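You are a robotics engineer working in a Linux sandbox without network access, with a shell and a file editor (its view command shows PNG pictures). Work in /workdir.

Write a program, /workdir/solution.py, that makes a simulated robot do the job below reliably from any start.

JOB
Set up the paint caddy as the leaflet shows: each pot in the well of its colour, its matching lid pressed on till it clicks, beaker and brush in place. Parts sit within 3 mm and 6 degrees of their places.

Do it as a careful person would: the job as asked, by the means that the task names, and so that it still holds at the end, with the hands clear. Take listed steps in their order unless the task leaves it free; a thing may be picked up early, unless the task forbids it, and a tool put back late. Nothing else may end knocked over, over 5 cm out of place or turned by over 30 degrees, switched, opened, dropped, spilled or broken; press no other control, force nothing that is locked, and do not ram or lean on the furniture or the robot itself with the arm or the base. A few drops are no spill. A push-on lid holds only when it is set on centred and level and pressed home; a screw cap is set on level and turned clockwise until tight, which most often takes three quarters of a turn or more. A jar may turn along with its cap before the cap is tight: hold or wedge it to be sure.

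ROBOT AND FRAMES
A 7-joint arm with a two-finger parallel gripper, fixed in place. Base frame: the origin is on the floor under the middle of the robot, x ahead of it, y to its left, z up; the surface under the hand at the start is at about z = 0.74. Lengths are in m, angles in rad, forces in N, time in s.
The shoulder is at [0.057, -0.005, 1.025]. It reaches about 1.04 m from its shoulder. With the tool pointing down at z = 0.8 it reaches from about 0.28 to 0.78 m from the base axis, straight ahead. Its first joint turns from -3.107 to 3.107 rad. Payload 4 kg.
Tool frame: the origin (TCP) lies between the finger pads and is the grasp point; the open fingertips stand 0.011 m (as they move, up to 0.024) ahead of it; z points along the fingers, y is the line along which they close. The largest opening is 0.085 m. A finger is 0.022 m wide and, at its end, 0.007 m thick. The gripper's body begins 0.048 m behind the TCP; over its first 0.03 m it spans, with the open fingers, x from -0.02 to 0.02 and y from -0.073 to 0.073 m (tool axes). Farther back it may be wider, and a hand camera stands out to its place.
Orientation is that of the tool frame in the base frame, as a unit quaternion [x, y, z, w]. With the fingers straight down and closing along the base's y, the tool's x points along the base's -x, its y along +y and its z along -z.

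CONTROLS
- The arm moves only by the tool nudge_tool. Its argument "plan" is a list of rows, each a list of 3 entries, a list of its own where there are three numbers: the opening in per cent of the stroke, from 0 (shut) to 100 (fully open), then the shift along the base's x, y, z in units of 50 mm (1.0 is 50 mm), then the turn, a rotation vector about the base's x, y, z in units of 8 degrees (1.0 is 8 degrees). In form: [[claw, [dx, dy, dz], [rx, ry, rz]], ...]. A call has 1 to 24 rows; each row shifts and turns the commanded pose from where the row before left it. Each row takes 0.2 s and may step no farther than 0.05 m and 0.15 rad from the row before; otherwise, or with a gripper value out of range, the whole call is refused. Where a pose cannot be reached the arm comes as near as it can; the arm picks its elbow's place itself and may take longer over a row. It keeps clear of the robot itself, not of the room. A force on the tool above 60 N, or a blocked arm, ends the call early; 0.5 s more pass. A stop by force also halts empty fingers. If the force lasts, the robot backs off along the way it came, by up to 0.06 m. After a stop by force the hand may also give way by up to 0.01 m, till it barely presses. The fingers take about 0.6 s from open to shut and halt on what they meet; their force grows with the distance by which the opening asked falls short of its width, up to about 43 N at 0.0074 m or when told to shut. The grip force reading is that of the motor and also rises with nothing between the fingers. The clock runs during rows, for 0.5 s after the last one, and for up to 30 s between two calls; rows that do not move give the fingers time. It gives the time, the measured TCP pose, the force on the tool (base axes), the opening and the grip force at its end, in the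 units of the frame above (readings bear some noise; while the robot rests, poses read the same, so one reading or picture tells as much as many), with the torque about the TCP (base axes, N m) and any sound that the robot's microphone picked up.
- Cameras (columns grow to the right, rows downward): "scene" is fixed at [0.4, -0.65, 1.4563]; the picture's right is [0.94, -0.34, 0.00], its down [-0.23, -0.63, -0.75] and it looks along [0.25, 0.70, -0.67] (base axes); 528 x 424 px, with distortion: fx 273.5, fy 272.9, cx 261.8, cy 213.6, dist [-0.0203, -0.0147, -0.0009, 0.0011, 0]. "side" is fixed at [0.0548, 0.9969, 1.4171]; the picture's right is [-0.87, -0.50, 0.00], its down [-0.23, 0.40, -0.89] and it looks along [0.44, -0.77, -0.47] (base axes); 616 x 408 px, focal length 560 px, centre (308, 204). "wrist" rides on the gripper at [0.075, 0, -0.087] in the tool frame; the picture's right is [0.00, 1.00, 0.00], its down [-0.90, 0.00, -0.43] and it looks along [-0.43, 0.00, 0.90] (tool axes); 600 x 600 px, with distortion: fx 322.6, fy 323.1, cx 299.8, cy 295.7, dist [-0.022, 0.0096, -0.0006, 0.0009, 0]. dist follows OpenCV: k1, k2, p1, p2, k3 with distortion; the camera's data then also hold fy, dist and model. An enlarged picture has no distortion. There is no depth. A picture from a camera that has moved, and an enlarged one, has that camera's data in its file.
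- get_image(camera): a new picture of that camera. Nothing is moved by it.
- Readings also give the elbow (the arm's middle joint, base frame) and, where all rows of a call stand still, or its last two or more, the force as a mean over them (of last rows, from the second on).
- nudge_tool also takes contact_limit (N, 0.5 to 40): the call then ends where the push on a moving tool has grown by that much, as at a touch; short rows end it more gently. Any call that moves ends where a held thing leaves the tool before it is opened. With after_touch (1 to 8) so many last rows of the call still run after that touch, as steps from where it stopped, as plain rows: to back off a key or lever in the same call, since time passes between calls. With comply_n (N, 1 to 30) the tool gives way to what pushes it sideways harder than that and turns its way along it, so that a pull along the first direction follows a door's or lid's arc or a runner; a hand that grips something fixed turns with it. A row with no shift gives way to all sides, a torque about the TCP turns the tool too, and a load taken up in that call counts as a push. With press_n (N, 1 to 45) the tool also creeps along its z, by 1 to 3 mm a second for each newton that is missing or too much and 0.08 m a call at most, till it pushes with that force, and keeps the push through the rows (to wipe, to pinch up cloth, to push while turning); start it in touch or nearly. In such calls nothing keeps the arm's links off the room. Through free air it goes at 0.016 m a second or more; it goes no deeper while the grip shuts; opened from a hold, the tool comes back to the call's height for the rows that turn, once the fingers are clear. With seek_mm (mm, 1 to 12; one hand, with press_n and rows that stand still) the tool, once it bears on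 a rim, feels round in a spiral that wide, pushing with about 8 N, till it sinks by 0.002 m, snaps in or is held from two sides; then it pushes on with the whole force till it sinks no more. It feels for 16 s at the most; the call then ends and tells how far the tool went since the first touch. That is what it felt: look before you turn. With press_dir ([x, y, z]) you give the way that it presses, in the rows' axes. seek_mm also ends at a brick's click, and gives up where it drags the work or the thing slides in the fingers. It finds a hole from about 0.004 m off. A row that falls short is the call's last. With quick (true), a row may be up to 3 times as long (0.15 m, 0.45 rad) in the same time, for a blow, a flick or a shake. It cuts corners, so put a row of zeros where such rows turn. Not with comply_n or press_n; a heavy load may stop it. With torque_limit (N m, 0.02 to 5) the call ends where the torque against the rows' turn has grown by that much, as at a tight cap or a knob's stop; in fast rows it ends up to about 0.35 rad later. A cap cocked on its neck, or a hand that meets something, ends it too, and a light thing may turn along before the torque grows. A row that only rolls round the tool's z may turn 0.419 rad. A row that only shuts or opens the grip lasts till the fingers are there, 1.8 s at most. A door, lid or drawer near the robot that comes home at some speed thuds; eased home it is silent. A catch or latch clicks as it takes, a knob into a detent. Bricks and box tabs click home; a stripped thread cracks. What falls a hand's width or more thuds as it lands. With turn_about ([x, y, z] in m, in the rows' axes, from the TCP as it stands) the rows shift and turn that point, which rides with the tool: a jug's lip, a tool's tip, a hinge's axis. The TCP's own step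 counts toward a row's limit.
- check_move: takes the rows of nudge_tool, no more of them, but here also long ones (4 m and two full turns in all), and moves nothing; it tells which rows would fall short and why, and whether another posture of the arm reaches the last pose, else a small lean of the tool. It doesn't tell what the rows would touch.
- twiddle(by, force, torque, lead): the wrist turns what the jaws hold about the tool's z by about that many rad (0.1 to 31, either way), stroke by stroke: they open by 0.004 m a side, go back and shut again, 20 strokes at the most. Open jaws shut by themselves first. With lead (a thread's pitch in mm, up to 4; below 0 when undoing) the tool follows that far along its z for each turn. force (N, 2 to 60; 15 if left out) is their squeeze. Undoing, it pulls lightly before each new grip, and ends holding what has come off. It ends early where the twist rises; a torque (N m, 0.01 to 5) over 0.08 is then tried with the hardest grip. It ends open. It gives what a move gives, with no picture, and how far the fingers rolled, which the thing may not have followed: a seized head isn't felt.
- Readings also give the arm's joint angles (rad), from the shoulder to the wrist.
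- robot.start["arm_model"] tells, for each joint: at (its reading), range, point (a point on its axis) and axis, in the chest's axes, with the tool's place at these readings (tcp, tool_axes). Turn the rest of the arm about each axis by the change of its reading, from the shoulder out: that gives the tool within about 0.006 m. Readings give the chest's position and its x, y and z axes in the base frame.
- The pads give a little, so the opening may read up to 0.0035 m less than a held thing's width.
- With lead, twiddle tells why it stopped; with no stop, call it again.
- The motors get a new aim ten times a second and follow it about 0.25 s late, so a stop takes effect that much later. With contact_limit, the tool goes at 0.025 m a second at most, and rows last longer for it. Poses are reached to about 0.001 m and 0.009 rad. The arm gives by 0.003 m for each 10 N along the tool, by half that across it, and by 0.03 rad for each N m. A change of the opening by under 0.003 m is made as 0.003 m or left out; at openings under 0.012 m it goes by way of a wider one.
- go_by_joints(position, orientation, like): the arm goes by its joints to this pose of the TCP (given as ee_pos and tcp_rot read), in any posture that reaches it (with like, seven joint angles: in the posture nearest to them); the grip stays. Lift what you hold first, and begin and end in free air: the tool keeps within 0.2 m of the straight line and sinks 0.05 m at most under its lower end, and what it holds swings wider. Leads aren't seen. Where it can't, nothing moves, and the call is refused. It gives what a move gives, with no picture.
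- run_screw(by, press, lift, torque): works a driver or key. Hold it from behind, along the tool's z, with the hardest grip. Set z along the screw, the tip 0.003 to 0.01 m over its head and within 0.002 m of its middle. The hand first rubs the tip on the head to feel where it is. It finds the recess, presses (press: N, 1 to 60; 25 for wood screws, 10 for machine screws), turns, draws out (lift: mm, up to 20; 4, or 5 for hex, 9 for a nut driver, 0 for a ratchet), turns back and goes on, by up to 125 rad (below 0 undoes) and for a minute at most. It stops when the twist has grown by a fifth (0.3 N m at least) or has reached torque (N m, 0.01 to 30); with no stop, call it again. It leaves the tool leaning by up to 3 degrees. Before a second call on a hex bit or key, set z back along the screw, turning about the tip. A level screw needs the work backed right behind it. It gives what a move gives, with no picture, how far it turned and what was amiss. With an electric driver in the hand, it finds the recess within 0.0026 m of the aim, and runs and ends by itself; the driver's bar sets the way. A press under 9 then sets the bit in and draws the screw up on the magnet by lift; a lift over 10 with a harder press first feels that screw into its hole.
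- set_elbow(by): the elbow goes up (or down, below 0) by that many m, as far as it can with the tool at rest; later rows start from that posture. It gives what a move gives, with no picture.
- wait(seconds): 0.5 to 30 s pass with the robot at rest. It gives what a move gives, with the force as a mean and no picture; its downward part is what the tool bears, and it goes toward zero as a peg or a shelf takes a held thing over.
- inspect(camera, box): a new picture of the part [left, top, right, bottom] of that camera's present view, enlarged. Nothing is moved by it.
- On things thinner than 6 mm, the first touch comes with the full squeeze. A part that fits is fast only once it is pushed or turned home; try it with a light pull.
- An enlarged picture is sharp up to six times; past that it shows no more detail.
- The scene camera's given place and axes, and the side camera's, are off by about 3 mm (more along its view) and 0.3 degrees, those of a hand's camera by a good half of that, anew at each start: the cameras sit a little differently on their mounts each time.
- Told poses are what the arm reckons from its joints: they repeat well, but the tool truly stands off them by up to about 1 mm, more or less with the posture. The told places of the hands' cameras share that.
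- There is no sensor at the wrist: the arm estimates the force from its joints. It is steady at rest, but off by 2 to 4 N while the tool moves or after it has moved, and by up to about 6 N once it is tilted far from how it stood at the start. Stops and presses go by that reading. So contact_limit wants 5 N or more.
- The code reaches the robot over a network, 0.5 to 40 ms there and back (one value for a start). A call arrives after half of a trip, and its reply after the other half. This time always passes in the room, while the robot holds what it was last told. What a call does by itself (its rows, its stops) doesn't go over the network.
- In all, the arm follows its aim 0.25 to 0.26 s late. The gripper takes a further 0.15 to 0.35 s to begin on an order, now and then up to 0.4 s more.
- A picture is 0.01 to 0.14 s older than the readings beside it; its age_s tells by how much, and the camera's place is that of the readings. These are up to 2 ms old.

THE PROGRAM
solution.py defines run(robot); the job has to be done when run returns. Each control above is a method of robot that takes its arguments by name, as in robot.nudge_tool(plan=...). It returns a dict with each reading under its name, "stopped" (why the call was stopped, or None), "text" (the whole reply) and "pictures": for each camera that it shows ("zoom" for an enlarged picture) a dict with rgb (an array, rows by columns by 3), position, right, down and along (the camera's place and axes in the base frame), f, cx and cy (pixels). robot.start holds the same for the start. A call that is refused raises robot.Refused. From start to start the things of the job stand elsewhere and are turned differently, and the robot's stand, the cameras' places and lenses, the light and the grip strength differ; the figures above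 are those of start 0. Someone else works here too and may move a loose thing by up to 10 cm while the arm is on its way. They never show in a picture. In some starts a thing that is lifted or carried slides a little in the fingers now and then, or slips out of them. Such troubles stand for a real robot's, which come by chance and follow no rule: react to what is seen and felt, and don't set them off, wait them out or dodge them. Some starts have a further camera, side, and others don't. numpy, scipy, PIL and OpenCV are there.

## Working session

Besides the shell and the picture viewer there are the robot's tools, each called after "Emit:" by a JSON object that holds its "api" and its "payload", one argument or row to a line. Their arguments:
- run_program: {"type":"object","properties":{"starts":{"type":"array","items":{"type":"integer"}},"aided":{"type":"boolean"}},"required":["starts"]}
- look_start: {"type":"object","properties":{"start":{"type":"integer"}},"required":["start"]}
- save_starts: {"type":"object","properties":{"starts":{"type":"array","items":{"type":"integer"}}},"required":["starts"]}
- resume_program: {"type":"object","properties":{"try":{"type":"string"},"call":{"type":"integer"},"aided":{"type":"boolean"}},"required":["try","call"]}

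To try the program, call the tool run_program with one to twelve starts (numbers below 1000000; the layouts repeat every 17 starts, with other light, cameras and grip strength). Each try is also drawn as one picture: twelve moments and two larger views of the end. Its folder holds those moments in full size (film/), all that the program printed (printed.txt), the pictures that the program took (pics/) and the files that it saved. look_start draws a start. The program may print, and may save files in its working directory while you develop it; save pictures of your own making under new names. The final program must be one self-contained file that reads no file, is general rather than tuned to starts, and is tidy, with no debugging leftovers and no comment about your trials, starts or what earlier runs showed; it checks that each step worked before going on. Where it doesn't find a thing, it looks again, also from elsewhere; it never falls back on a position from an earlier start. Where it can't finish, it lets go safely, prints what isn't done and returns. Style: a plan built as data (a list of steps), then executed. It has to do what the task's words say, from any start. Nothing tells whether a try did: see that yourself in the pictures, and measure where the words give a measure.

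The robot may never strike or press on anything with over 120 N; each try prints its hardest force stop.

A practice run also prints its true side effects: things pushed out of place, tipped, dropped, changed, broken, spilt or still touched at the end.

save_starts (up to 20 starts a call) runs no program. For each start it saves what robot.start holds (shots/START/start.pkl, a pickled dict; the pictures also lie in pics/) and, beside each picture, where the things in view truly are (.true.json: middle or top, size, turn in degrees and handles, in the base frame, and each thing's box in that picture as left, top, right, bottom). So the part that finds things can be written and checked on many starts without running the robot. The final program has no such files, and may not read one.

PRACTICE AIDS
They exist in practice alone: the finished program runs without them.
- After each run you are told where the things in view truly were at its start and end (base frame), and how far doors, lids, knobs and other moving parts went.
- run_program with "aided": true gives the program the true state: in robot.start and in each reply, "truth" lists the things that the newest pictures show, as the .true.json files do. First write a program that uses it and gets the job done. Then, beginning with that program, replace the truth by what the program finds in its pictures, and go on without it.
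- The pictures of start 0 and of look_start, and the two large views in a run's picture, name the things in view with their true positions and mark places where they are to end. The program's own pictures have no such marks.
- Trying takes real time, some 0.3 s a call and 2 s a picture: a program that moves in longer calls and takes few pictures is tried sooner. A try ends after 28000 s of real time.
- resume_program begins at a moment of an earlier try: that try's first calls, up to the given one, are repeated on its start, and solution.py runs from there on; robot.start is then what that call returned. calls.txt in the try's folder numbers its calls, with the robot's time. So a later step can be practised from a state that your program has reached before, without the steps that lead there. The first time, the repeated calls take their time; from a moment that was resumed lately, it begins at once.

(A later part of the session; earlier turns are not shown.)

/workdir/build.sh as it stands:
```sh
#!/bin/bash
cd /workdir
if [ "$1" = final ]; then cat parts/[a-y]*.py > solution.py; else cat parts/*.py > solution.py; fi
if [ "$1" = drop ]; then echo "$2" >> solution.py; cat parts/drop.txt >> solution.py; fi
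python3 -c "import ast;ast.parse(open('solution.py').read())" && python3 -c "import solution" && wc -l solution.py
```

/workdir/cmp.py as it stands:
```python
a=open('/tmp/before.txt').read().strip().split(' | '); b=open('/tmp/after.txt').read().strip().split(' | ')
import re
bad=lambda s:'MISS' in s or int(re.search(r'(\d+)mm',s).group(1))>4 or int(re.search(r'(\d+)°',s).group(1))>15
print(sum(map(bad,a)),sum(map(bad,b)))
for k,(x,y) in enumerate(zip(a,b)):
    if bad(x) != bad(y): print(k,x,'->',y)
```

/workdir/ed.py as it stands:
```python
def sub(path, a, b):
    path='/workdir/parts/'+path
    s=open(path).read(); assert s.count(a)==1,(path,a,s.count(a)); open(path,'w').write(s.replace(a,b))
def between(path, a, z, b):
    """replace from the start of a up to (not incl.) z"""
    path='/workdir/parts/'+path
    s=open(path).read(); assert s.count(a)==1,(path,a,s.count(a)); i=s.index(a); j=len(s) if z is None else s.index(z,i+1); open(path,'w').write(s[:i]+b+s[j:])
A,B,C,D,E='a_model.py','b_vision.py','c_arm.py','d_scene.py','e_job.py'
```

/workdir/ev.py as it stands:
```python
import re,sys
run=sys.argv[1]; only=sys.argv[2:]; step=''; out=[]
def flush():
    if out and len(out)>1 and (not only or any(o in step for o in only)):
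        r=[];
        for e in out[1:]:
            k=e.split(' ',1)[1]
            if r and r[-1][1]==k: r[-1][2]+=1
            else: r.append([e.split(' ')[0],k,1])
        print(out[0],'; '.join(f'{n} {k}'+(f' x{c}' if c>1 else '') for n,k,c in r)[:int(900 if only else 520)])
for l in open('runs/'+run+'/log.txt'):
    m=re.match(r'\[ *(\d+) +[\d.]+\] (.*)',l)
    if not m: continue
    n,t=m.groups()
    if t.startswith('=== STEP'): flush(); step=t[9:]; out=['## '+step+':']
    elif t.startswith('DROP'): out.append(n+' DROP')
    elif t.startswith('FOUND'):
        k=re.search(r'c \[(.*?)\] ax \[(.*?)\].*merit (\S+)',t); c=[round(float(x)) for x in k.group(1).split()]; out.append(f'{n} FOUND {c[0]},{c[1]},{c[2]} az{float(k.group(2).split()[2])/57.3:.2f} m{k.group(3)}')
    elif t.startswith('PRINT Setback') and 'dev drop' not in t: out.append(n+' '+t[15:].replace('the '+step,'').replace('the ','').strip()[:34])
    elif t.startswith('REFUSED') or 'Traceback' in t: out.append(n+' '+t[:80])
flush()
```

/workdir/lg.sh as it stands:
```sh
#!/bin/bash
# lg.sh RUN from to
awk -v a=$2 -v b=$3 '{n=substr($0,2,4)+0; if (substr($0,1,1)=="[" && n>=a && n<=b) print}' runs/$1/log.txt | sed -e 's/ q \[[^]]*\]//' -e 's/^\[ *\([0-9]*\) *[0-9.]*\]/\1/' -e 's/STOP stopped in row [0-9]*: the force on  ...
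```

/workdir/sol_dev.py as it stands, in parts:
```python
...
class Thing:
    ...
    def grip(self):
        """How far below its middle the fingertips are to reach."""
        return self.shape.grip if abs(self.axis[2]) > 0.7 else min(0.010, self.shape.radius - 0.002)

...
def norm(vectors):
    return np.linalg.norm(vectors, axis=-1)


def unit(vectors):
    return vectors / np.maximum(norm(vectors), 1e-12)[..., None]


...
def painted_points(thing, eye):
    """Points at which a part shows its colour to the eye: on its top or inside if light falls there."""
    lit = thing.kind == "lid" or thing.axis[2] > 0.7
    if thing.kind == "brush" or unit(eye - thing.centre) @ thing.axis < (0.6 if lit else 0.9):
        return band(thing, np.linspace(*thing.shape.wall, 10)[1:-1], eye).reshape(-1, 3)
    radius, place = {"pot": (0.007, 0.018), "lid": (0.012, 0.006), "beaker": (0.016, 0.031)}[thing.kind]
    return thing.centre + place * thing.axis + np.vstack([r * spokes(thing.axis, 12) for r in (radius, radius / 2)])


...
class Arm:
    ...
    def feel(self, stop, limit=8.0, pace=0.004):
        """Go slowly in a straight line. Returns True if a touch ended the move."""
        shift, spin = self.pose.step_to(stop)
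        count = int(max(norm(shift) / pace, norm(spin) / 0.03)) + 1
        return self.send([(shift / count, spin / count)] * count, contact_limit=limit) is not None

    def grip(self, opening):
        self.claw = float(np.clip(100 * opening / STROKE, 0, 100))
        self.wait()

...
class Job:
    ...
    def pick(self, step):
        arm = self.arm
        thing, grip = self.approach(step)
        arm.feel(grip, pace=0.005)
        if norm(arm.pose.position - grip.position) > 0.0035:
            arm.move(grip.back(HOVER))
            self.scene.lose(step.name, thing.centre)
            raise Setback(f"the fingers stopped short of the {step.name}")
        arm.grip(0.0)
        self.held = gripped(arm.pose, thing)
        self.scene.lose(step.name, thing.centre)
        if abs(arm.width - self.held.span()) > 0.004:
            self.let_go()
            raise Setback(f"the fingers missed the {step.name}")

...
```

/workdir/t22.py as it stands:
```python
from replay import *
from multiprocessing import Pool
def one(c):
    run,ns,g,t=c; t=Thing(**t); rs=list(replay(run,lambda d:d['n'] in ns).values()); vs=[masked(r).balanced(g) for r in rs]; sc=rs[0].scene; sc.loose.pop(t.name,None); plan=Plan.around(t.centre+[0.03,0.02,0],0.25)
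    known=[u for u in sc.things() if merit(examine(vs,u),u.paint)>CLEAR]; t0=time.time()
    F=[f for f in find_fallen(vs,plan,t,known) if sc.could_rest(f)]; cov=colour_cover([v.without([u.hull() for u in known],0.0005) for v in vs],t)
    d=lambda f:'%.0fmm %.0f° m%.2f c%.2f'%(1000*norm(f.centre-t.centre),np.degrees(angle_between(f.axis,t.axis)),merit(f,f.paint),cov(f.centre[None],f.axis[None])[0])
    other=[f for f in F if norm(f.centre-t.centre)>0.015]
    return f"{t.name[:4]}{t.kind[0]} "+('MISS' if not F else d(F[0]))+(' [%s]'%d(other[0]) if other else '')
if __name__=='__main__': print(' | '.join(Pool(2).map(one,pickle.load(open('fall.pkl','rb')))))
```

View /tmp/m.png

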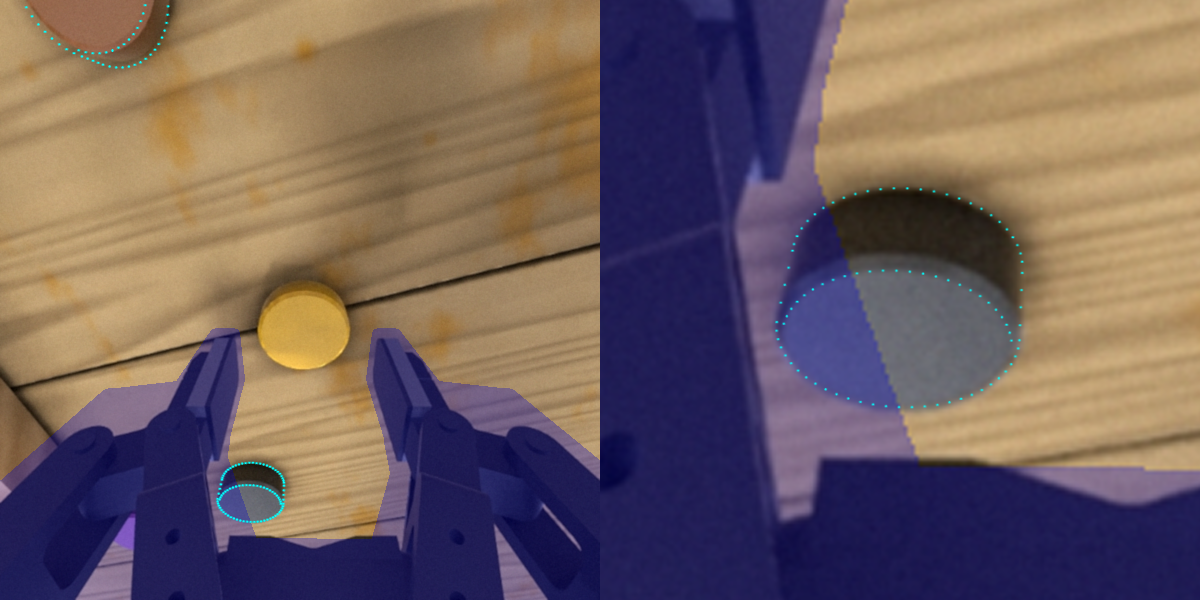

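```bash
cd /workdir; export OMP_NUM_THREADS=1; cat > e1.py <<'EOF'
from ed import *
sub(B,'''    lit = thing.kind == "lid" or thing.axis[2] > 0.7
    if thing.kind == "brush" or unit(eye - thing.centre) @ thing.axis < (0.6 if lit else 0.9):''','''    least_facing = 0.9 if thing.axis[2] < 0.7 else 0.6
    if thing.kind == "lid":
        least_facing -= 0.3
    if thing.kind == "brush" or unit(eye - thing.centre) @ thing.axis < least_facing:''')
sub(E,'''        arm.feel(grip, pace=0.005)
        if norm(''','''        if not arm.feel(grip, pace=0.005) and norm(arm.pose.position - grip.position) > 0.002:
            arm.feel(grip)
        if norm(''')
EOF
PYTHONPATH=. python3 e1.py; ./build.sh; python3 t22.py > /tmp/after.txt; python3 cmp.py; sed -n 1,40p bench.py; ./lg.sh 023_start209 146 162 | grep -v caddy
```

```text
1980 solution.py
9 10
47 beetp 0mm 0° m0.42 c0.40 -> beetp 0mm 180° m0.35 c0.34
from replay import *
import sol_dev
B=pickle.load(open('bench.pkl','rb'))
def bview(b):
    v=told_view(load(b['file'])); v.eye,v.axes=b['eye'],b['axes']; p=Pose(*b['pose'])
    return v.balanced(b['gain']).without([p.world(k) for k in finger_blocks(b['width'])+[PALM]],0.0015)
if __name__=='__main__':
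    rng=np.random.default_rng(0); out={}
    for b in B:
        v=bview(b); t=Thing(**b['thing']); offs=[0.012*level(a) for a in rng.uniform(0,6.3)+np.array([0,2.1,4.2])]
        for g in (0,):
            o=out.setdefault((t.kind,g),([],[],[]))
            s=examine([v],replace(t,centre=t.centre+offs[0]/8)); o[0].append(merit(s,t.paint)); o[2].append(1000*norm(s.centre-t.centre))
            for d in offs:
                w=examine([v],replace(t,centre=t.centre+d))
                if norm(w.centre-t.centre)>0.003: o[1].append(merit(w,t.paint))
    for k,(a,w,e) in sorted(out.items()): print(k,len(a),'true',np.percentile(a,[0,1,5,50]).round(2),'wrong',len(w),np.percentile(w,[50,90,99,100]).round(2),'err',np.percentile(e,[50,90,100]).round(1))
146 nudge 3 G p [402.4 164. 820.1] F [0.5 0.6 0.2] w 40.0 g 28 
147 nudge 2 G p [402. 164.1 817.4] F [-1.4 -0.1 5.9] w 40.0 g 29 
147 lower short 0.9
148 nudge 1 p [402.3 164.3 817.3] F [-2.4 -0.6 12.5] w 40.0 g 29 
149 nudge 1 p [402.5 164.6 815.9] F [-1.6 0. 16.1] w 40.0 g 28 
150 nudge 1 p [402.9 164.5 813.4] F [-0.8 1.1 17.5] w 40.0 g 28 
151 nudge 1 p [403. 164.5 810.7] F [ 1.6 1.3 18.1] w 40.0 g 29 
152 nudge 2 p [401.4 163.9 810.7] F [2.4 3. 3.6] w 40.0 g 29 
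152 press False
153 nudge 1 p [401.4 163.9 810.8] F [ 1.1 2.3 -0.9] w 50.8 g 0 
154 nudge 3 p [399.7 162.9 894.4] F [ 0.1 0.8 -0.4] w 50.8 g 0 
155 check True turmeric lid (array([-1.7, -0.2, 0. ]), 0.91)
156 nudge 1 p [399.8 163. 894.1] F [0.2 0.4 0. ] w 0.0 g 22 
157 nudge 9 p [401.3 164.1 840.9] F [-0.7 -0.1 0.9] w 0.0 g 22 
158 nudge 8 p [402. 164.4 828.5] F [-5.1 -2.7 26.7] w 0.0 g 19 snap 
159 nudge 2 p [400.5 163.7 831. ] F [-1.1 2.1 -0.3] w 0.0 g 21 
159 press True
160 nudge 4 p [400.5 163.9 915.1] F [-0.5 0.2 -0.3] w 0.0 g 22 
161 nudge 1 p [400.6 163.9 914.9] F [-0.8 0. -0.1] w 85.3 g 0 
162 check True turmeric lid (array([-0.9, 0.1, 0. ]), 0.81)
162 === STEP paprika lid
162 best_grip [495.8 -18.7 764.6] tw -45 pi 0.0 ro 0.0 reach 187 strain 7.7
```

```bash
cd /workdir; ./build.sh drop "SEED=7; TILT=0.6; CHANCE=dict(pot=0.3,lid=0.3,beaker=0.9,brush=0.6)"; cp -r parts v/parts_024
```

```text
2007 solution.py
```

Emit:
{"api": "run_program", "payload": {
  "starts": [212,213,214,215,216,217]
}}

```text
start 212: the program ran to its end; ended at 655 s after 447 calls; force stops 0; side effects: none; picture: runs/024_start212/film.png
truly, at the start (base frame, m): paint caddy middle [0.567, 0.02, 0.764], turned -94.0 degrees; turmeric paint pot middle [0.428, 0.044, 0.763], turned 7.0 degrees; paprika paint pot middle [0.445, 0.249, 0.763], turned -132.0 degrees; cinnamon paint pot middle [0.711, 0.161, 0.763], turned 131.0 degrees; spinach paint pot middle [0.718, 0.005, 0.763], turned 88.0 degrees; beetroot paint pot middle [0.728, 0.088, 0.763], turned -20.0 degrees; charcoal paint pot middle [0.661, 0.383, 0.763], turned -8.0 degrees; water beaker middle [0.567, -0.325, 0.771], turned -72.0 degrees; chubby paintbrush middle [0.494, 0.399, 0.747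], turned -110.0 degrees; turmeric pot lid middle [0.621, -0.18, 0.747], turned -178.0 degrees; paprika pot lid middle [0.717, -0.244, 0.747], turned -69.0 degrees; cinnamon pot lid middle [0.714, -0.335, 0.747], turned -173.0 degrees; spinach pot lid middle [0.334, -0.11, 0.747], turned 133.0 degrees; beetroot pot lid middle [0.545, -0.421, 0.747], turned 155.0 degrees; charcoal pot lid middle [0.713, -0.093, 0.747], turned 125.0 degrees
truly, at the end (base frame, m): paint caddy middle [0.567, 0.02, 0.764], turned -94.0 degrees; turmeric paint pot middle [0.624, 0.116, 0.777], turned 11.0 degrees; paprika paint pot middle [0.62, 0.052, 0.777], turned 117.0 degrees; cinnamon paint pot middle [0.614, -0.012, 0.777], turned 177.0 degrees; spinach paint pot middle [0.56, 0.121, 0.777], turned 22.0 degrees; beetroot paint pot middle [0.554, 0.057, 0.777], turned 69.0 degrees; charcoal paint pot middle [0.549, -0.007, 0.777], turned 5.0 degrees; water beaker middle [0.577, -0.076, 0.785], turned -108.0 degrees; chubby paintbrush middle [0.496, 0.026, 0.784], turned -94.0 degrees; turmeric pot lid middle [0.624, 0.116, 0.798], turned -130.0 degrees; paprika pot lid middle [0.62, 0.052, 0.798], turned -102.0 degrees; cinnamon pot lid middle [0.614, -0.012, 0.798], turned 155.0 degrees; spinach pot lid middle [0.56, 0.121, 0.798], turned -162.0 degrees; beetroot pot lid middle [0.554, 0.057, 0.798], turned -128.0 degrees; charcoal pot lid middle [0.549, -0.007, 0.798], turned 178.0 degrees; leaflet middle [0.903, -0.011, 0.873], turned -81.0 degrees
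The caddy is set up.
setbacks 6 calls 447 robot time 656 real 924

start 213: the program ran to its end; ended at 821 s after 558 calls; force stops 0; side effects: none; picture: runs/024_start213/film.png
truly, at the start (base frame, m): paint caddy middle [0.565, 0.1, 0.764], turned -90.0 degrees; turmeric paint pot middle [0.571, 0.293, 0.763], turned 54.0 degrees; paprika paint pot middle [0.437, 0.224, 0.763], turned 10.0 degrees; cinnamon paint pot middle [0.666, 0.532, 0.763], turned -64.0 degrees; spinach paint pot middle [0.731, 0.119, 0.763], turned 39.0 degrees; beetroot paint pot middle [0.388, 0.43, 0.763], turned -94.0 degrees; charcoal paint pot middle [0.69, 0.204, 0.763], turned 176.0 degrees; water beaker middle [0.43, -0.081, 0.771], turned -174.0 degrees; chubby paintbrush middle [0.426, 0.324, 0.747], turned 148.0 degrees; turmeric pot lid middle [0.448, -0.203, 0.747], turned -103.0 degrees; paprika pot lid middle [0.621, -0.086, 0.747], turned 70.0 degrees; cinnamon pot lid middle [0.509, -0.324, 0.747], turned -111.0 degrees; spinach pot lid middle [0.714, -0.136, 0.747], turned -178.0 degrees; beetroot pot lid middle [0.359, 0.09, 0.747], turned -147.0 degrees; charcoal pot lid middle [0.51, -0.109, 0.747], turned 67.0 degrees
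truly, at the end (base frame, m): paint caddy middle [0.564, 0.1, 0.764], turned -90.0 degrees; turmeric paint pot middle [0.616, 0.198, 0.777], turned 45.0 degrees; paprika paint pot middle [0.615, 0.134, 0.777], turned 23.0 degrees; cinnamon paint pot middle [0.615, 0.071, 0.777], turned -73.0 degrees; spinach paint pot middle [0.55, 0.199, 0.777], turned 48.0 degrees; beetroot paint pot middle [0.548, 0.134, 0.777], turned -104.0 degrees; charcoal paint pot middle [0.549, 0.071, 0.777], turned -93.0 degrees; water beaker middle [0.581, 0.004, 0.785], turned 170.0 degrees; chubby paintbrush middle [0.492, 0.1, 0.784], turned -90.0 degrees; turmeric pot lid middle [0.616, 0.198, 0.798], turned -29.0 degrees; paprika pot lid middle [0.615, 0.134, 0.798], turned 24.0 degrees; cinnamon pot lid middle [0.615, 0.071, 0.798], turned -23.0 degrees; spinach pot lid middle [0.55, 0.199, 0.798], turned -85.0 degrees; beetroot pot lid middle [0.548, 0.134, 0.798], turned -122.0 degrees; charcoal pot lid middle [0.549, 0.071, 0.798], turned 132.0 degrees; leaflet middle [0.886, 0.059, 0.873], turned -94.0 degrees
The caddy is set up.
setbacks 13 calls 558 robot time 821 real 1165

start 214: the program ran to its end; ended at 771 s after 508 calls; force stops 0; side effects: none; picture: runs/024_start214/film.png
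truly, at the start (base frame, m): paint caddy middle [0.614, 0.019, 0.764], turned -90.0 degrees; turmeric paint pot middle [0.614, 0.366, 0.763], turned -174.0 degrees; paprika paint pot middle [0.769, 0.048, 0.763], turned 90.0 degrees; cinnamon paint pot middle [0.775, 0.132, 0.763], turned 58.0 degrees; spinach paint pot middle [0.537, 0.245, 0.763], turned -163.0 degrees; beetroot paint pot middle [0.638, 0.212, 0.763], turned 6.0 degrees; charcoal paint pot middle [0.73, 0.381, 0.763], turned -50.0 degrees; water beaker middle [0.761, -0.048, 0.771], turned 163.0 degrees; chubby paintbrush middle [0.587, 0.48, 0.747], turned 159.0 degrees; turmeric pot lid middle [0.629, -0.302, 0.747], turned 145.0 degrees; paprika pot lid middle [0.726, -0.398, 0.747], turned 140.0 degrees; cinnamon pot lid middle [0.512, -0.404, 0.747], turned -61.0 degrees; spinach pot lid middle [0.435, 0.036, 0.747], turned 171.0 degrees; beetroot pot lid middle [0.443, -0.159, 0.747], turned 157.0 degrees; charcoal pot lid middle [0.693, -0.228, 0.747], turned -115.0 degrees
truly, at the end (base frame, m): paint caddy middle [0.614, 0.019, 0.764], turned -90.0 degrees; turmeric paint pot middle [0.664, 0.118, 0.777], turned 164.0 degrees; paprika paint pot middle [0.664, 0.054, 0.777], turned 162.0 degrees; cinnamon paint pot middle [0.664, -0.01, 0.777], turned 92.0 degrees; spinach paint pot middle [0.599, 0.118, 0.777], turned -171.0 degrees; beetroot paint pot middle [0.598, 0.054, 0.777], turned 36.0 degrees; charcoal paint pot middle [0.598, -0.01, 0.777], turned -20.0 degrees; water beaker middle [0.63, -0.076, 0.785], turned 144.0 degrees; chubby paintbrush middle [0.542, 0.019, 0.784], turned -90.0 degrees; turmeric pot lid middle [0.664, 0.118, 0.798], turned 6.0 degrees; paprika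 pot lid middle [0.664, 0.054, 0.798], turned -140.0 degrees; cinnamon pot lid middle [0.664, -0.01, 0.798], turned -65.0 degrees; spinach pot lid middle [0.599, 0.118, 0.798], turned -147.0 degrees; beetroot pot lid middle [0.598, 0.054, 0.798], turned -130.0 degrees; charcoal pot lid middle [0.598, -0.01, 0.798], turned -141.0 degrees; leaflet middle [0.93, -0.061, 0.873], turned -92.0 degrees
The caddy is set up.
setbacks 10 calls 508 robot time 771 real 1032

start 215: the program ran to its end; ended at 676 s after 449 calls; force stops 0; side effects: none; picture: runs/024_start215/film.png
truly, at the start (base frame, m): paint caddy middle [0.577, 0.009, 0.764], turned -86.0 degrees; turmeric paint pot middle [0.72, 0.052, 0.763], turned 36.0 degrees; paprika paint pot middle [0.482, 0.341, 0.763], turned -56.0 degrees; cinnamon paint pot middle [0.671, 0.212, 0.763], turned -22.0 degrees; spinach paint pot middle [0.492, 0.257, 0.763], turned -70.0 degrees; beetroot paint pot middle [0.464, 0.452, 0.763], turned -139.0 degrees; charcoal paint pot middle [0.403, 0.171, 0.763], turned 102.0 degrees; water beaker middle [0.399, 0.019, 0.771], turned -31.0 degrees; chubby paintbrush middle [0.651, 0.496, 0.747], turned 87.0 degrees; turmeric pot lid middle [0.546, -0.462, 0.747], turned -37.0 degrees; paprika pot lid middle [0.414, -0.319, 0.747], turned 14.0 degrees; cinnamon pot lid middle [0.623, -0.273, 0.747], turned -26.0 degrees; spinach pot lid middle [0.742, -0.155, 0.747], turned 145.0 degrees; beetroot pot lid middle [0.327, -0.156, 0.747], turned 0.0 degrees; charcoal pot lid middle [0.616, -0.188, 0.747], turned 55.0 degrees
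truly, at the end (base frame, m): paint caddy middle [0.577, 0.009, 0.764], turned -86.0 degrees; turmeric paint pot middle [0.62, 0.111, 0.777], turned 43.0 degrees; paprika paint pot middle [0.625, 0.047, 0.777], turned -135.0 degrees; cinnamon paint pot middle [0.629, -0.015, 0.777], turned -155.0 degrees; spinach paint pot middle [0.554, 0.106, 0.777], turned -88.0 degrees; beetroot paint pot middle [0.557, 0.042, 0.777], turned -137.0 degrees; charcoal paint pot middle [0.563, -0.021, 0.777], turned 29.0 degrees; water beaker middle [0.601, -0.085, 0.785], turned -45.0 degrees; chubby paintbrush middle [0.506, 0.003, 0.784], turned -86.0 degrees; turmeric pot lid middle [0.62, 0.111, 0.798], turned 63.0 degrees; paprika pot lid middle [0.625, 0.047, 0.798], turned 105.0 degrees; cinnamon pot lid middle [0.629, -0.015, 0.798], turned -47.0 degrees; spinach pot lid middle [0.554, 0.106, 0.798], turned 155.0 degrees; beetroot pot lid middle [0.557, 0.042, 0.798], turned -10.0 degrees; charcoal pot lid middle [0.563, -0.021, 0.798], turned 28.0 degrees; leaflet middle [0.917, 0.017, 0.873], turned -93.0 degrees
The caddy is set up.
setbacks 7 calls 449 robot time 676 real 932

start 216: the program ran to its end; ended at 633 s after 421 calls; force stops 0; side effects: none; picture: runs/024_start216/film.png
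truly, at the start (base frame, m): paint caddy middle [0.383, -0.07, 0.764], turned 5.0 degrees; turmeric paint pot middle [0.527, 0.08, 0.763], turned 45.0 degrees; paprika paint pot middle [0.785, 0.179, 0.763], turned -48.0 degrees; cinnamon paint pot middle [0.711, 0.339, 0.763], turned 10.0 degrees; spinach paint pot middle [0.676, -0.034, 0.763], turned -23.0 degrees; beetroot paint pot middle [0.39, 0.327, 0.763], turned 66.0 degrees; charcoal paint pot middle [0.337, 0.154, 0.763], turned 105.0 degrees; water beaker middle [0.643, -0.118, 0.771], turned 118.0 degrees; chubby paintbrush middle [0.595, 0.217, 0.747], turned -69.0 degrees; turmeric pot lid middle [0.562, -0.231, 0.747], turned -50.0 degrees; paprika pot lid middle [0.642, -0.362, 0.747], turned 95.0 degrees; cinnamon pot lid middle [0.385, -0.228, 0.747], turned -97.0 degrees; spinach pot lid middle [0.682, -0.436, 0.747], turned 113.0 degrees; beetroot pot lid middle [0.724, -0.169, 0.747], turned -51.0 degrees; charcoal pot lid middle [0.476, -0.405, 0.747], turned -173.0 degrees
truly, at the end (base frame, m): paint caddy middle [0.383, -0.07, 0.764], turned 5.0 degrees; turmeric paint pot middle [0.28, -0.031, 0.777], turned 29.0 degrees; paprika paint pot middle [0.344, -0.023, 0.777], turned 175.0 degrees; cinnamon paint pot middle [0.407, -0.018, 0.777], turned -14.0 degrees; spinach paint pot middle [0.287, -0.095, 0.777], turned 0.0 degrees; beetroot paint pot middle [0.351, -0.089, 0.777], turned -9.0 degrees; charcoal paint pot middle [0.414, -0.083, 0.777], turned 48.0 degrees; water beaker middle [0.477, -0.045, 0.785], turned -50.0 degrees; chubby paintbrush middle [0.433, -0.062, 0.779], turned -22.0 degrees; turmeric pot lid middle [0.28, -0.031, 0.798], turned -62.0 degrees; paprika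 pot lid middle [0.344, -0.023, 0.798], turned 94.0 degrees; cinnamon pot lid middle [0.407, -0.018, 0.798], turned -95.0 degrees; spinach pot lid middle [0.287, -0.095, 0.798], turned 21.0 degrees; beetroot pot lid middle [0.351, -0.089, 0.798], turned -81.0 degrees; charcoal pot lid middle [0.414, -0.083, 0.798], turned -172.0 degrees
Not done: brush
setbacks 8 calls 421 robot time 633 real 906

start 217: the program ran to its end; ended at 1090 s after 696 calls; force stops 0; side effects: none; picture: runs/024_start217/film.png
truly, at the start (base frame, m): paint caddy middle [0.565, 0.016, 0.764], turned -90.0 degrees; turmeric paint pot middle [0.62, 0.211, 0.763], turned -7.0 degrees; paprika paint pot middle [0.337, 0.2, 0.763], turned -136.0 degrees; cinnamon paint pot middle [0.503, 0.383, 0.763], turned 142.0 degrees; spinach paint pot middle [0.422, 0.108, 0.763], turned 173.0 degrees; beetroot paint pot middle [0.403, 0.201, 0.763], turned 99.0 degrees; charcoal paint pot middle [0.748, 0.419, 0.763], turned -103.0 degrees; water beaker middle [0.728, 0.118, 0.771], turned 127.0 degrees; chubby paintbrush middle [0.741, 0.269, 0.747], turned 130.0 degrees; turmeric pot lid middle [0.702, -0.328, 0.747], turned -31.0 degrees; paprika pot lid middle [0.525, -0.192, 0.747], turned 169.0 degrees; cinnamon pot lid middle [0.734, -0.156, 0.747], turned -28.0 degrees; spinach pot lid middle [0.584, -0.408, 0.747], turned -21.0 degrees; beetroot pot lid middle [0.635, -0.234, 0.747], turned -136.0 degrees; charcoal pot lid middle [0.705, -0.06, 0.747], turned -160.0 degrees
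truly, at the end (base frame, m): paint caddy middle [0.565, 0.017, 0.764], turned -90.0 degrees; turmeric paint pot middle [0.616, 0.116, 0.777], turned -30.0 degrees; paprika paint pot middle [0.615, 0.053, 0.777], turned -30.0 degrees; cinnamon paint pot middle [0.616, -0.013, 0.777], turned 55.0 degrees; spinach paint pot middle [0.55, 0.115, 0.777], turned 176.0 degrees; beetroot paint pot middle [0.549, 0.052, 0.777], turned 51.0 degrees; charcoal paint pot middle [0.549, -0.013, 0.777], turned -90.0 degrees; water beaker middle [0.582, -0.078, 0.785], turned 46.0 degrees; chubby paintbrush middle [0.493, 0.017, 0.784], turned -90.0 degrees; turmeric pot lid middle [0.616, 0.116, 0.798], turned 90.0 degrees; paprika pot lid middle [0.615, 0.053, 0.798], turned -115.0 degrees; cinnamon pot lid middle [0.616, -0.013, 0.798], turned -24.0 degrees; spinach pot lid middle [0.55, 0.115, 0.798], turned 58.0 degrees; beetroot pot lid middle [0.549, 0.052, 0.798], turned -52.0 degrees; charcoal pot lid middle [0.549, -0.013, 0.798], turned -102.0 degrees; leaflet middle [0.899, -0.041, 0.873], turned -86.0 degrees
The caddy is set up.
setbacks 21 calls 696 robot time 1090 real 1553
```

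```bash
cd /workdir; for s in 212 213 214 215 216 217; do echo "--- $s"; python3 ev.py 024_start$s; done; python3 - <<'EOF'
import cv2,glob,numpy as np
ims=[]
for s in range(212,218):
    f=sorted(glob.glob(f'runs/024_start{s}/pics/*_wrist.png'),key=lambda f:int(f.split('/')[-1].split('_')[0]))[-2]
    ims.append(cv2.resize(cv2.imread(f)[:450],(480,360),interpolation=cv2.INTER_AREA))
cv2.imwrite('/tmp/m.png',np.vstack([np.hstack(ims[:3]),np.hstack(ims[3:])]))
EOF
```

```text
--- 212
## paprika pot: 49 DROP; 62 FOUND 557,244,763 az-1.00 m0.66; 75 needs another grip; 83 FOUND 482,-189,759 az0.00 m0.70; 96 needs another grip
## spinach pot: 144 DROP; 158 FOUND 573,102,791 az0.00 m0.67; 171 needs another grip
## brush: 411 DROP; 421 FOUND 492,378,747 az0.00 m0.69
--- 213
## cinnamon pot: 68 DROP; 81 FOUND 651,266,763 az1.00 m0.79
## spinach pot: 107 DROP; 117 FOUND 673,132,759 az0.00 m0.58; 129 needs another grip; 137 FOUND 532,436,763 az1.00 m0.86
## charcoal pot: 181 DROP; 191 FOUND 571,92,795 az1.00 m0.86
## turmeric lid: 218 DROP; 228 FOUND 458,-173,747 az1.00 m0.65
## paprika lid: 259 DROP; 269 FOUND 688,50,747 az-1.00 m0.85; 276 fingers stopped short of; 283 FOUND 688,50,747 az-1.00 m0.78; 290 fingers stopped short of; 297 FOUND 688,50,747 az-1.00 m0.76; 304 fingers stopped short of; 311 FOUND 688,50,747 az-1.00 m0.78; 318 fingers stopped short of; 325 FOUND 688,50,747 az-1.00 m0.82; 339 needs another grip; 347 FOUND 512,-217,760 az0.00 m0.61; 360 needs another grip; 367 FOUND 565,-205,747 az1.00 m0.66
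## beaker: 503 DROP; 513 FOUND 532,-24,803 az1.00 m0.89
--- 214
## paprika pot: 46 DROP; 60 FOUND 682,54,795 az1.00 m0.89
## spinach pot: 110 arm was stopped in row 4: held thi; 118 FOUND 553,216,759 az0.00 m0.57; 132 needs another grip; 144 arm was stopped in row 8: held thi; 152 FOUND 576,273,759 az0.00 m0.68; 165 needs another grip
## turmeric lid: 231 DROP; 241 FOUND 652,-146,747 az-1.00 m0.81; 257 needs another grip; 265 FOUND 534,-230,760 az0.00 m0.63; 277 needs another grip; 287 FOUND 478,-281,747 az1.00 m0.71
## spinach lid: 364 DROP; 374 FOUND 458,49,747 az1.00 m0.65
## brush: 469 DROP; 482 FOUND 486,182,747 az0.00 m0.74
--- 215
## cinnamon pot: 65 DROP; 75 FOUND 632,-17,780 az-0.97 m0.39; 81 isn't where it was seen; 95 FOUND 630,-16,777 az-1.00 m0.47; 102 isn't where it was seen; 113 FOUND 630,-16,777 az-1.00 m0.46; 120 isn't where it was seen; 137 FOUND 798,88,759 az0.00 m0.72; 150 needs another grip
## beaker: 373 DROP; 386 FOUND 260,-18,765 az0.00 m0.66; 403 needs another grip
--- 216
## cinnamon pot: 68 DROP; 78 FOUND 525,117,763 az1.00 m0.77
## spinach pot: 105 DROP; 121 FOUND 706,-33,759 az0.00 m0.61; 134 needs another grip; 143 FOUND 547,132,763 az1.00 m0.84
## beaker: 342 DROP; 352 FOUND 603,-39,765 az0.00 m0.53; 366 needs another grip
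## brush: 396 DROP; 406 FOUND 433,-63,779 az0.00 m0.65; 406 there is no way to grip
## brush: 413 there is no way to grip
--- 217
## turmeric pot: 29 DROP; 42 FOUND 644,224,763 az1.00 m0.89
## paprika pot: 69 DROP; 79 FOUND 373,125,759 az0.00 m0.74; 92 needs another grip
## spinach pot: 140 DROP; 150 FOUND 551,116,781 az-0.61 m0.44; 157 isn't where it was seen; 171 FOUND 549,115,777 az-1.00 m0.42; 177 isn't where it was seen; 188 FOUND 553,117,788 az0.52 m0.33; 204 needs another grip
## beetroot pot: 235 DROP; 245 FOUND 552,13,791 az0.00 m0.71; 258 needs another grip
## turmeric lid: 303 DROP; 313 FOUND 717,-7,747 az1.00 m0.62
## cinnamon lid: 368 DROP; 387 FOUND 780,-62,747 az-1.00 m0.75; 401 needs another grip; 411 FOUND 338,207,760 az0.00 m0.49; 428 needs another grip; 439 FOUND 452,293,747 az1.00 m0.54
## spinach lid: 478 caught on an edge x2; 490 there is no room to set  down
## charcoal lid: 537 DROP; 547 FOUND 665,-38,760 az-0.45 m0.59; 559 needs another grip; 566 FOUND 422,292,760 az0.00 m0.54; 582 needs another grip; 589 FOUND 450,300,747 az1.00 m0.77
## beaker: 621 DROP; 634 FOUND 732,107,771 az1.00 m0.95
## brush: 660 DROP; 670 FOUND 596,215,747 az0.00 m0.67
```

View /tmp/m.png

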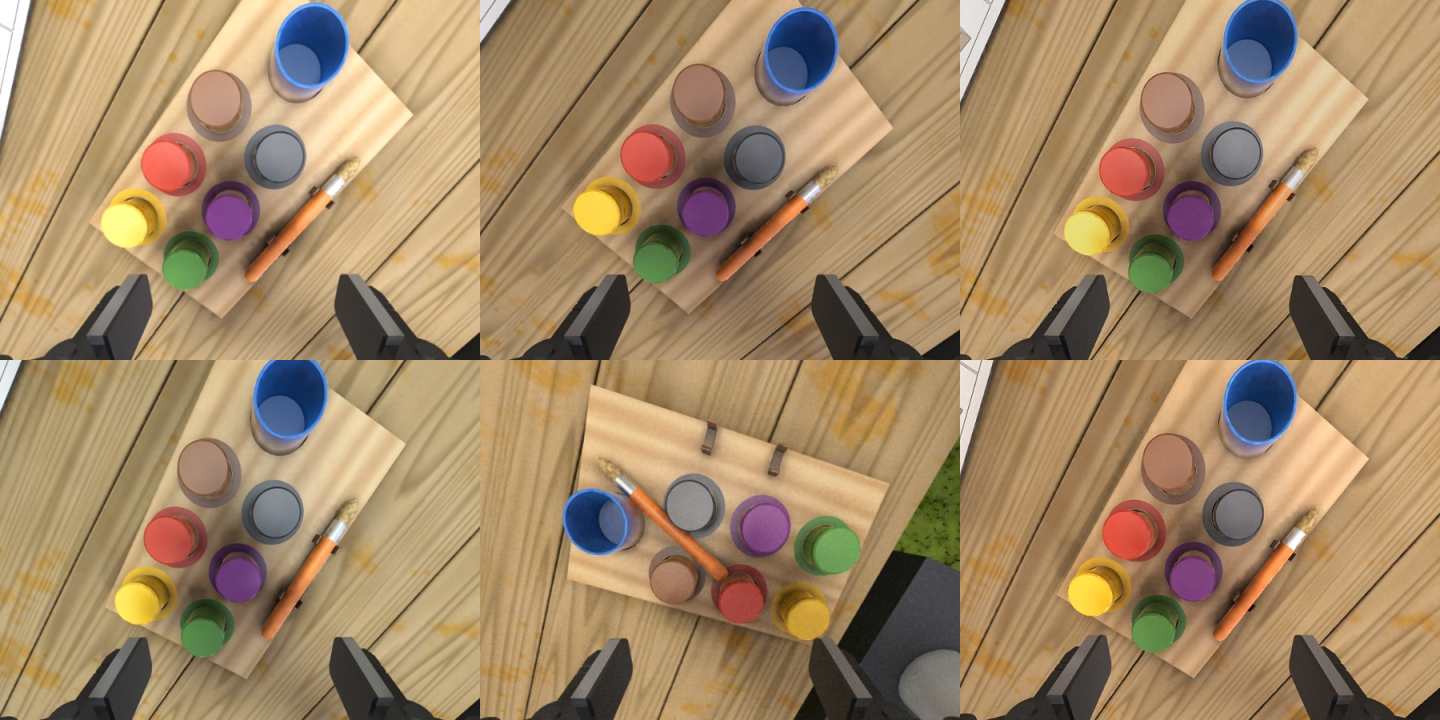

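```bash
cd /workdir; ./lg.sh 024_start213 269 276; ./lg.sh 024_start213 325 331;  ./lg.sh 024_start217 464 505 | grep -v "caddy True"
```

```text
269 FOUND paprika lid c [688.2 50.1 746.8] ax [ 0. 0. -57.3] sc 0.86 merit 0.85
269 best_grip [688.8 43.6 767.2] tw -89 pi -25.0 ro 0.0 reach 76 strain 18.8
270 nudge 24 p [691. 7.4 844. ] F [-2.2 -0.8 0.9] w 54.1 g 0 
271 nudge 1 p [691.8 8.4 843.8] F [-1.2 -0.4 1.1] w 54.1 g 0 
272 sight paprika lid c [687.7 49.1 746.8] ax [ 0. 0. -57.3] sc 0.89 merit 0.88
273 nudge 2 p [689.6 29.7 794.8] F [-0.8 -1.3 0.5] w 54.1 g 0 
274 sight paprika lid c [687.9 49.2 746.8] ax [ 0. 0. -57.3] sc 0.86 merit 0.85
274 grip [688.4 42.8 767.2] tw -89 pi -25.0 ro 0.0 reach 77
275 nudge 7 G p [689.3 36.6 781.4] F [ 2.2 -0.6 -0.7] w 53.5 g 0 TOUCH
276 nudge 3 p [690.6 6.1 844.9] F [ 0.6 -0.6 1.6] w 54.1 g 0 
276 PRINT Setback: the fingers stopped short of the paprika lid
276 SEARCH paprika lid [0.7 0. 0.8]
325 FOUND paprika lid c [688.3 50.1 746.8] ax [ 0. 0. -57.3] sc 0.85 merit 0.82
325 best_grip [688.8 43.6 767.2] tw -89 pi -25.0 ro 0.0 reach 76 strain 18.8
326 nudge 24 p [691.1 7.1 845.1] F [-0.8 -1.8 1. ] w 54.1 g 0 
327 nudge 1 p [692.4 7.9 845.4] F [-0.8 -2. 0.9] w 54.1 g 0 
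328 sight paprika lid c [688.1 49.4 746.8] ax [ 0. 0. -57.3] sc 0.90 merit 0.87
329 nudge 2 p [688.9 30.9 793.4] F [-1.3 -0.9 -1.1] w 54.1 g 0 
330 sight paprika lid c [687.8 49.9 746.8] ax [ 0. 0. -57.3] sc 0.88 merit 0.85
330 grip [688.3 43.4 767.2] tw -89 pi -25.0 ro 0.0 reach 77
331 nudge 6 G p [689.6 42.5 767.3] F [ 1.9 -0.6 -0.1] w 53.5 g 0 
464 nudge 2 p [ 583.7 -408.3 789.4] F [ 1. -2.2 1.2] w 53.7 g 0 
465 sight spinach lid c [ 583.3 -408.6 746.8] ax [ 0. 0. 57.3] sc 0.90 merit 0.88
465 grip [ 583.3 -408.6 764.6] tw -0 pi 0.0 ro 0.0 reach 60
466 nudge 5 G p [ 582.3 -408.6 765.4] F [ 1.3 -1.5 1.1] w 53.7 g 0 
467 nudge 1 p [ 582.8 -409.2 764.8] F [ 0.8 -2.2 0.2] w 39.6 g 44 
468 nudge 4 p [ 582.7 -408.6 846.1] F [ 1.1 -1.5 0.2] w 39.6 g 44 
469 nudge 24 p [569.3 81.9 855.8] F [ 2.1 -1.4 0.4] w 39.2 g 44 
470 nudge 5 p [550. 114.2 855.7] F [ 2. -1. 0.2] w 39.2 g 44 
471 held0 spinach lid c [ 0. -0. 18.1] ax [ 0.1 -0. -57.3] sc 0.90 merit 0.88
471 held spinach lid c [-0.2 0.2 14.3] ax [ 0.1 -0. -57.3] sc 0.60 merit 0.58
472 nudge 2 p [549. 114.9 827.9] F [ 1.9 -1.5 0.8] w 39.2 g 44 
473 held0 spinach lid c [-0.2 0.2 14.3] ax [ 0.1 -0. -57.3] sc 0.60 merit 0.58
473 held spinach lid c [-0.2 0.1 14.2] ax [ 0.1 -0. -57.3] sc 0.73 merit 0.71
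473 seat [550. 115. 812.9] tw 30 pi 0.1 ro 0.0 reach 209
474 nudge 2 G p [550. 115.1 826.2] F [0.7 0. 0.4] w 39.2 g 44 
475 nudge 2 G p [550.1 115.3 821.8] F [ 1.4 -1.2 1. ] w 39.2 g 44 
476 nudge 3 G p [550. 114.6 819.4] F [ 0.8 -0.5 1.8] w 39.2 g 44 TOUCH
477 nudge 3 G p [550. 114.9 819.6] F [ 1.6 -2.3 2.3] w 39.2 g 44 TOUCH
477 lower short 6.7
478 nudge 2 p [550.1 114.9 841.2] F [ 1.3 -0.6 -0.8] w 39.2 g 44 
478 PRINT Setback: the spinach lid caught on an edge
479 nudge 3 p [550.1 114.9 841.2] F [ 1.4 -0.5 -0.7] w 39.2 g 44 
480 nudge 1 p [549.6 114.9 852.7] F [ 0.4 -1.2 0.6] w 39.2 g 44 
481 held0 spinach lid c [-0.2 0.1 14.2] ax [ 0.1 -0. -57.3] sc 0.73 merit 0.71
481 held spinach lid c [-0.1 0.2 14.2] ax [ 0.1 -0. -57.3] sc 0.68 merit 0.66
482 nudge 2 p [550.2 115.8 828. ] F [ 0.6 -2.9 1.3] w 39.2 g 44 
483 held0 spinach lid c [-0.1 0.2 14.2] ax [ 0.1 -0. -57.3] sc 0.68 merit 0.66
483 held spinach lid c [-0.1 0.1 14.1] ax [ 0. -0. -57.3] sc 0.74 merit 0.72
483 seat [549.5 114.7 812.7] tw 30 pi 0.0 ro 0.0 reach 209
484 nudge 2 G p [550.2 114.1 825.1] F [ 0.7 -1.8 1. ] w 39.2 g 43 
485 nudge 2 G p [549.8 115.1 822.4] F [ 0.5 -1.7 0.7] w 39.2 g 44 
486 nudge 4 G p [550. 114.5 819.4] F [-0.4 -2.2 6.3] w 39.2 g 44 
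487 nudge 3 G p [549.9 114.4 819.2] F [-1.2 -0.3 0.3] w 39.2 g 44 TOUCH
488 nudge 3 G p [550. 114.6 818.8] F [ 1.6 -1.1 0.7] w 39.2 g 43 TOUCH
488 lower short 6.1
489 nudge 2 p [549.2 114.6 841.6] F [ 0.8 -2.2 -0.4] w 39.2 g 44 
489 PRINT Setback: the spinach lid caught on an edge
490 nudge 3 p [549.2 114.8 841.2] F [ 1.3 -1.8 0.2] w 39.2 g 44 
490 ASIDE
490 rest inf [453.4 292.6 760.9] tw -135 pi 0.0 ro 0.0 reach 34 spinach lid c [453.3 292.7 746.8] ax [ 0. -0. 57.3] sc 0.74 merit 
490 PRINT Setback: there is no room to set the spinach lid down
491 nudge 3 p [549.3 114.8 841.3] F [ 1.5 -2.1 0.1] w 39.2 g 44 
492 nudge 1 p [549.2 115.2 852.4] F [ 1.5 -1.5 -0.4] w 39.2 g 43 
493 held0 spinach lid c [-0.1 0.1 14.1] ax [ 0. -0. -57.3] sc 0.74 merit 0.72
493 held spinach lid c [ 0. 0.2 13.9] ax [ 0.1 -0. -57.3] sc 0.66 merit 0.64
494 nudge 2 p [550. 114.9 827.9] F [ 1. -1.7 1.7] w 39.2 g 43 
495 held0 spinach lid c [ 0. 0.2 13.9] ax [ 0.1 -0. -57.3] sc 0.66 merit 0.64
495 held spinach lid c [ 0.1 0.1 13.8] ax [ 0.1 -0. -57.3] sc 0.76 merit 0.74
495 seat [550.1 114.6 812.3] tw 30 pi 0.1 ro 0.0 reach 209
496 nudge 2 G p [550. 114.5 825.4] F [ 0.2 -0.7 0.4] w 39.2 g 44 
497 nudge 2 G p [550.4 114.3 821.4] F [ 0.9 -1.3 1.2] w 39.2 g 44 
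498 nudge 3 G p [550.2 114.5 815.3] F [ 0.8 -1.3 1.3] w 39.2 g 44 
499 nudge 2 G p [550.2 114.6 813.4] F [ 0.8 -0.7 4.6] w 39.2 g 44 
500 nudge 2 G p [550.5 114.6 813.2] F [-1. -0.5 10.2] w 39.2 g 44 
500 lower short 0.9
501 nudge 1 p [550.5 114.6 813.1] F [-1.5 0. 15.2] w 39.2 g 44 
502 nudge 1 p [549.9 114.6 812.2] F [-4.6 -1.9 19.1] w 39.2 g 44 snap 
503 nudge 2 p [549.8 114.7 812.3] F [-1.8 -1.2 10.7] w 39.2 g 44 
503 press True
504 nudge 1 p [549.8 114.7 812.3] F [ 0.3 -1.1 1. ] w 50.8 g 0 
505 nudge 3 p [549.9 114.5 892.1] F [ 0.2 -1.5 0.1] w 50.8 g 0 
```

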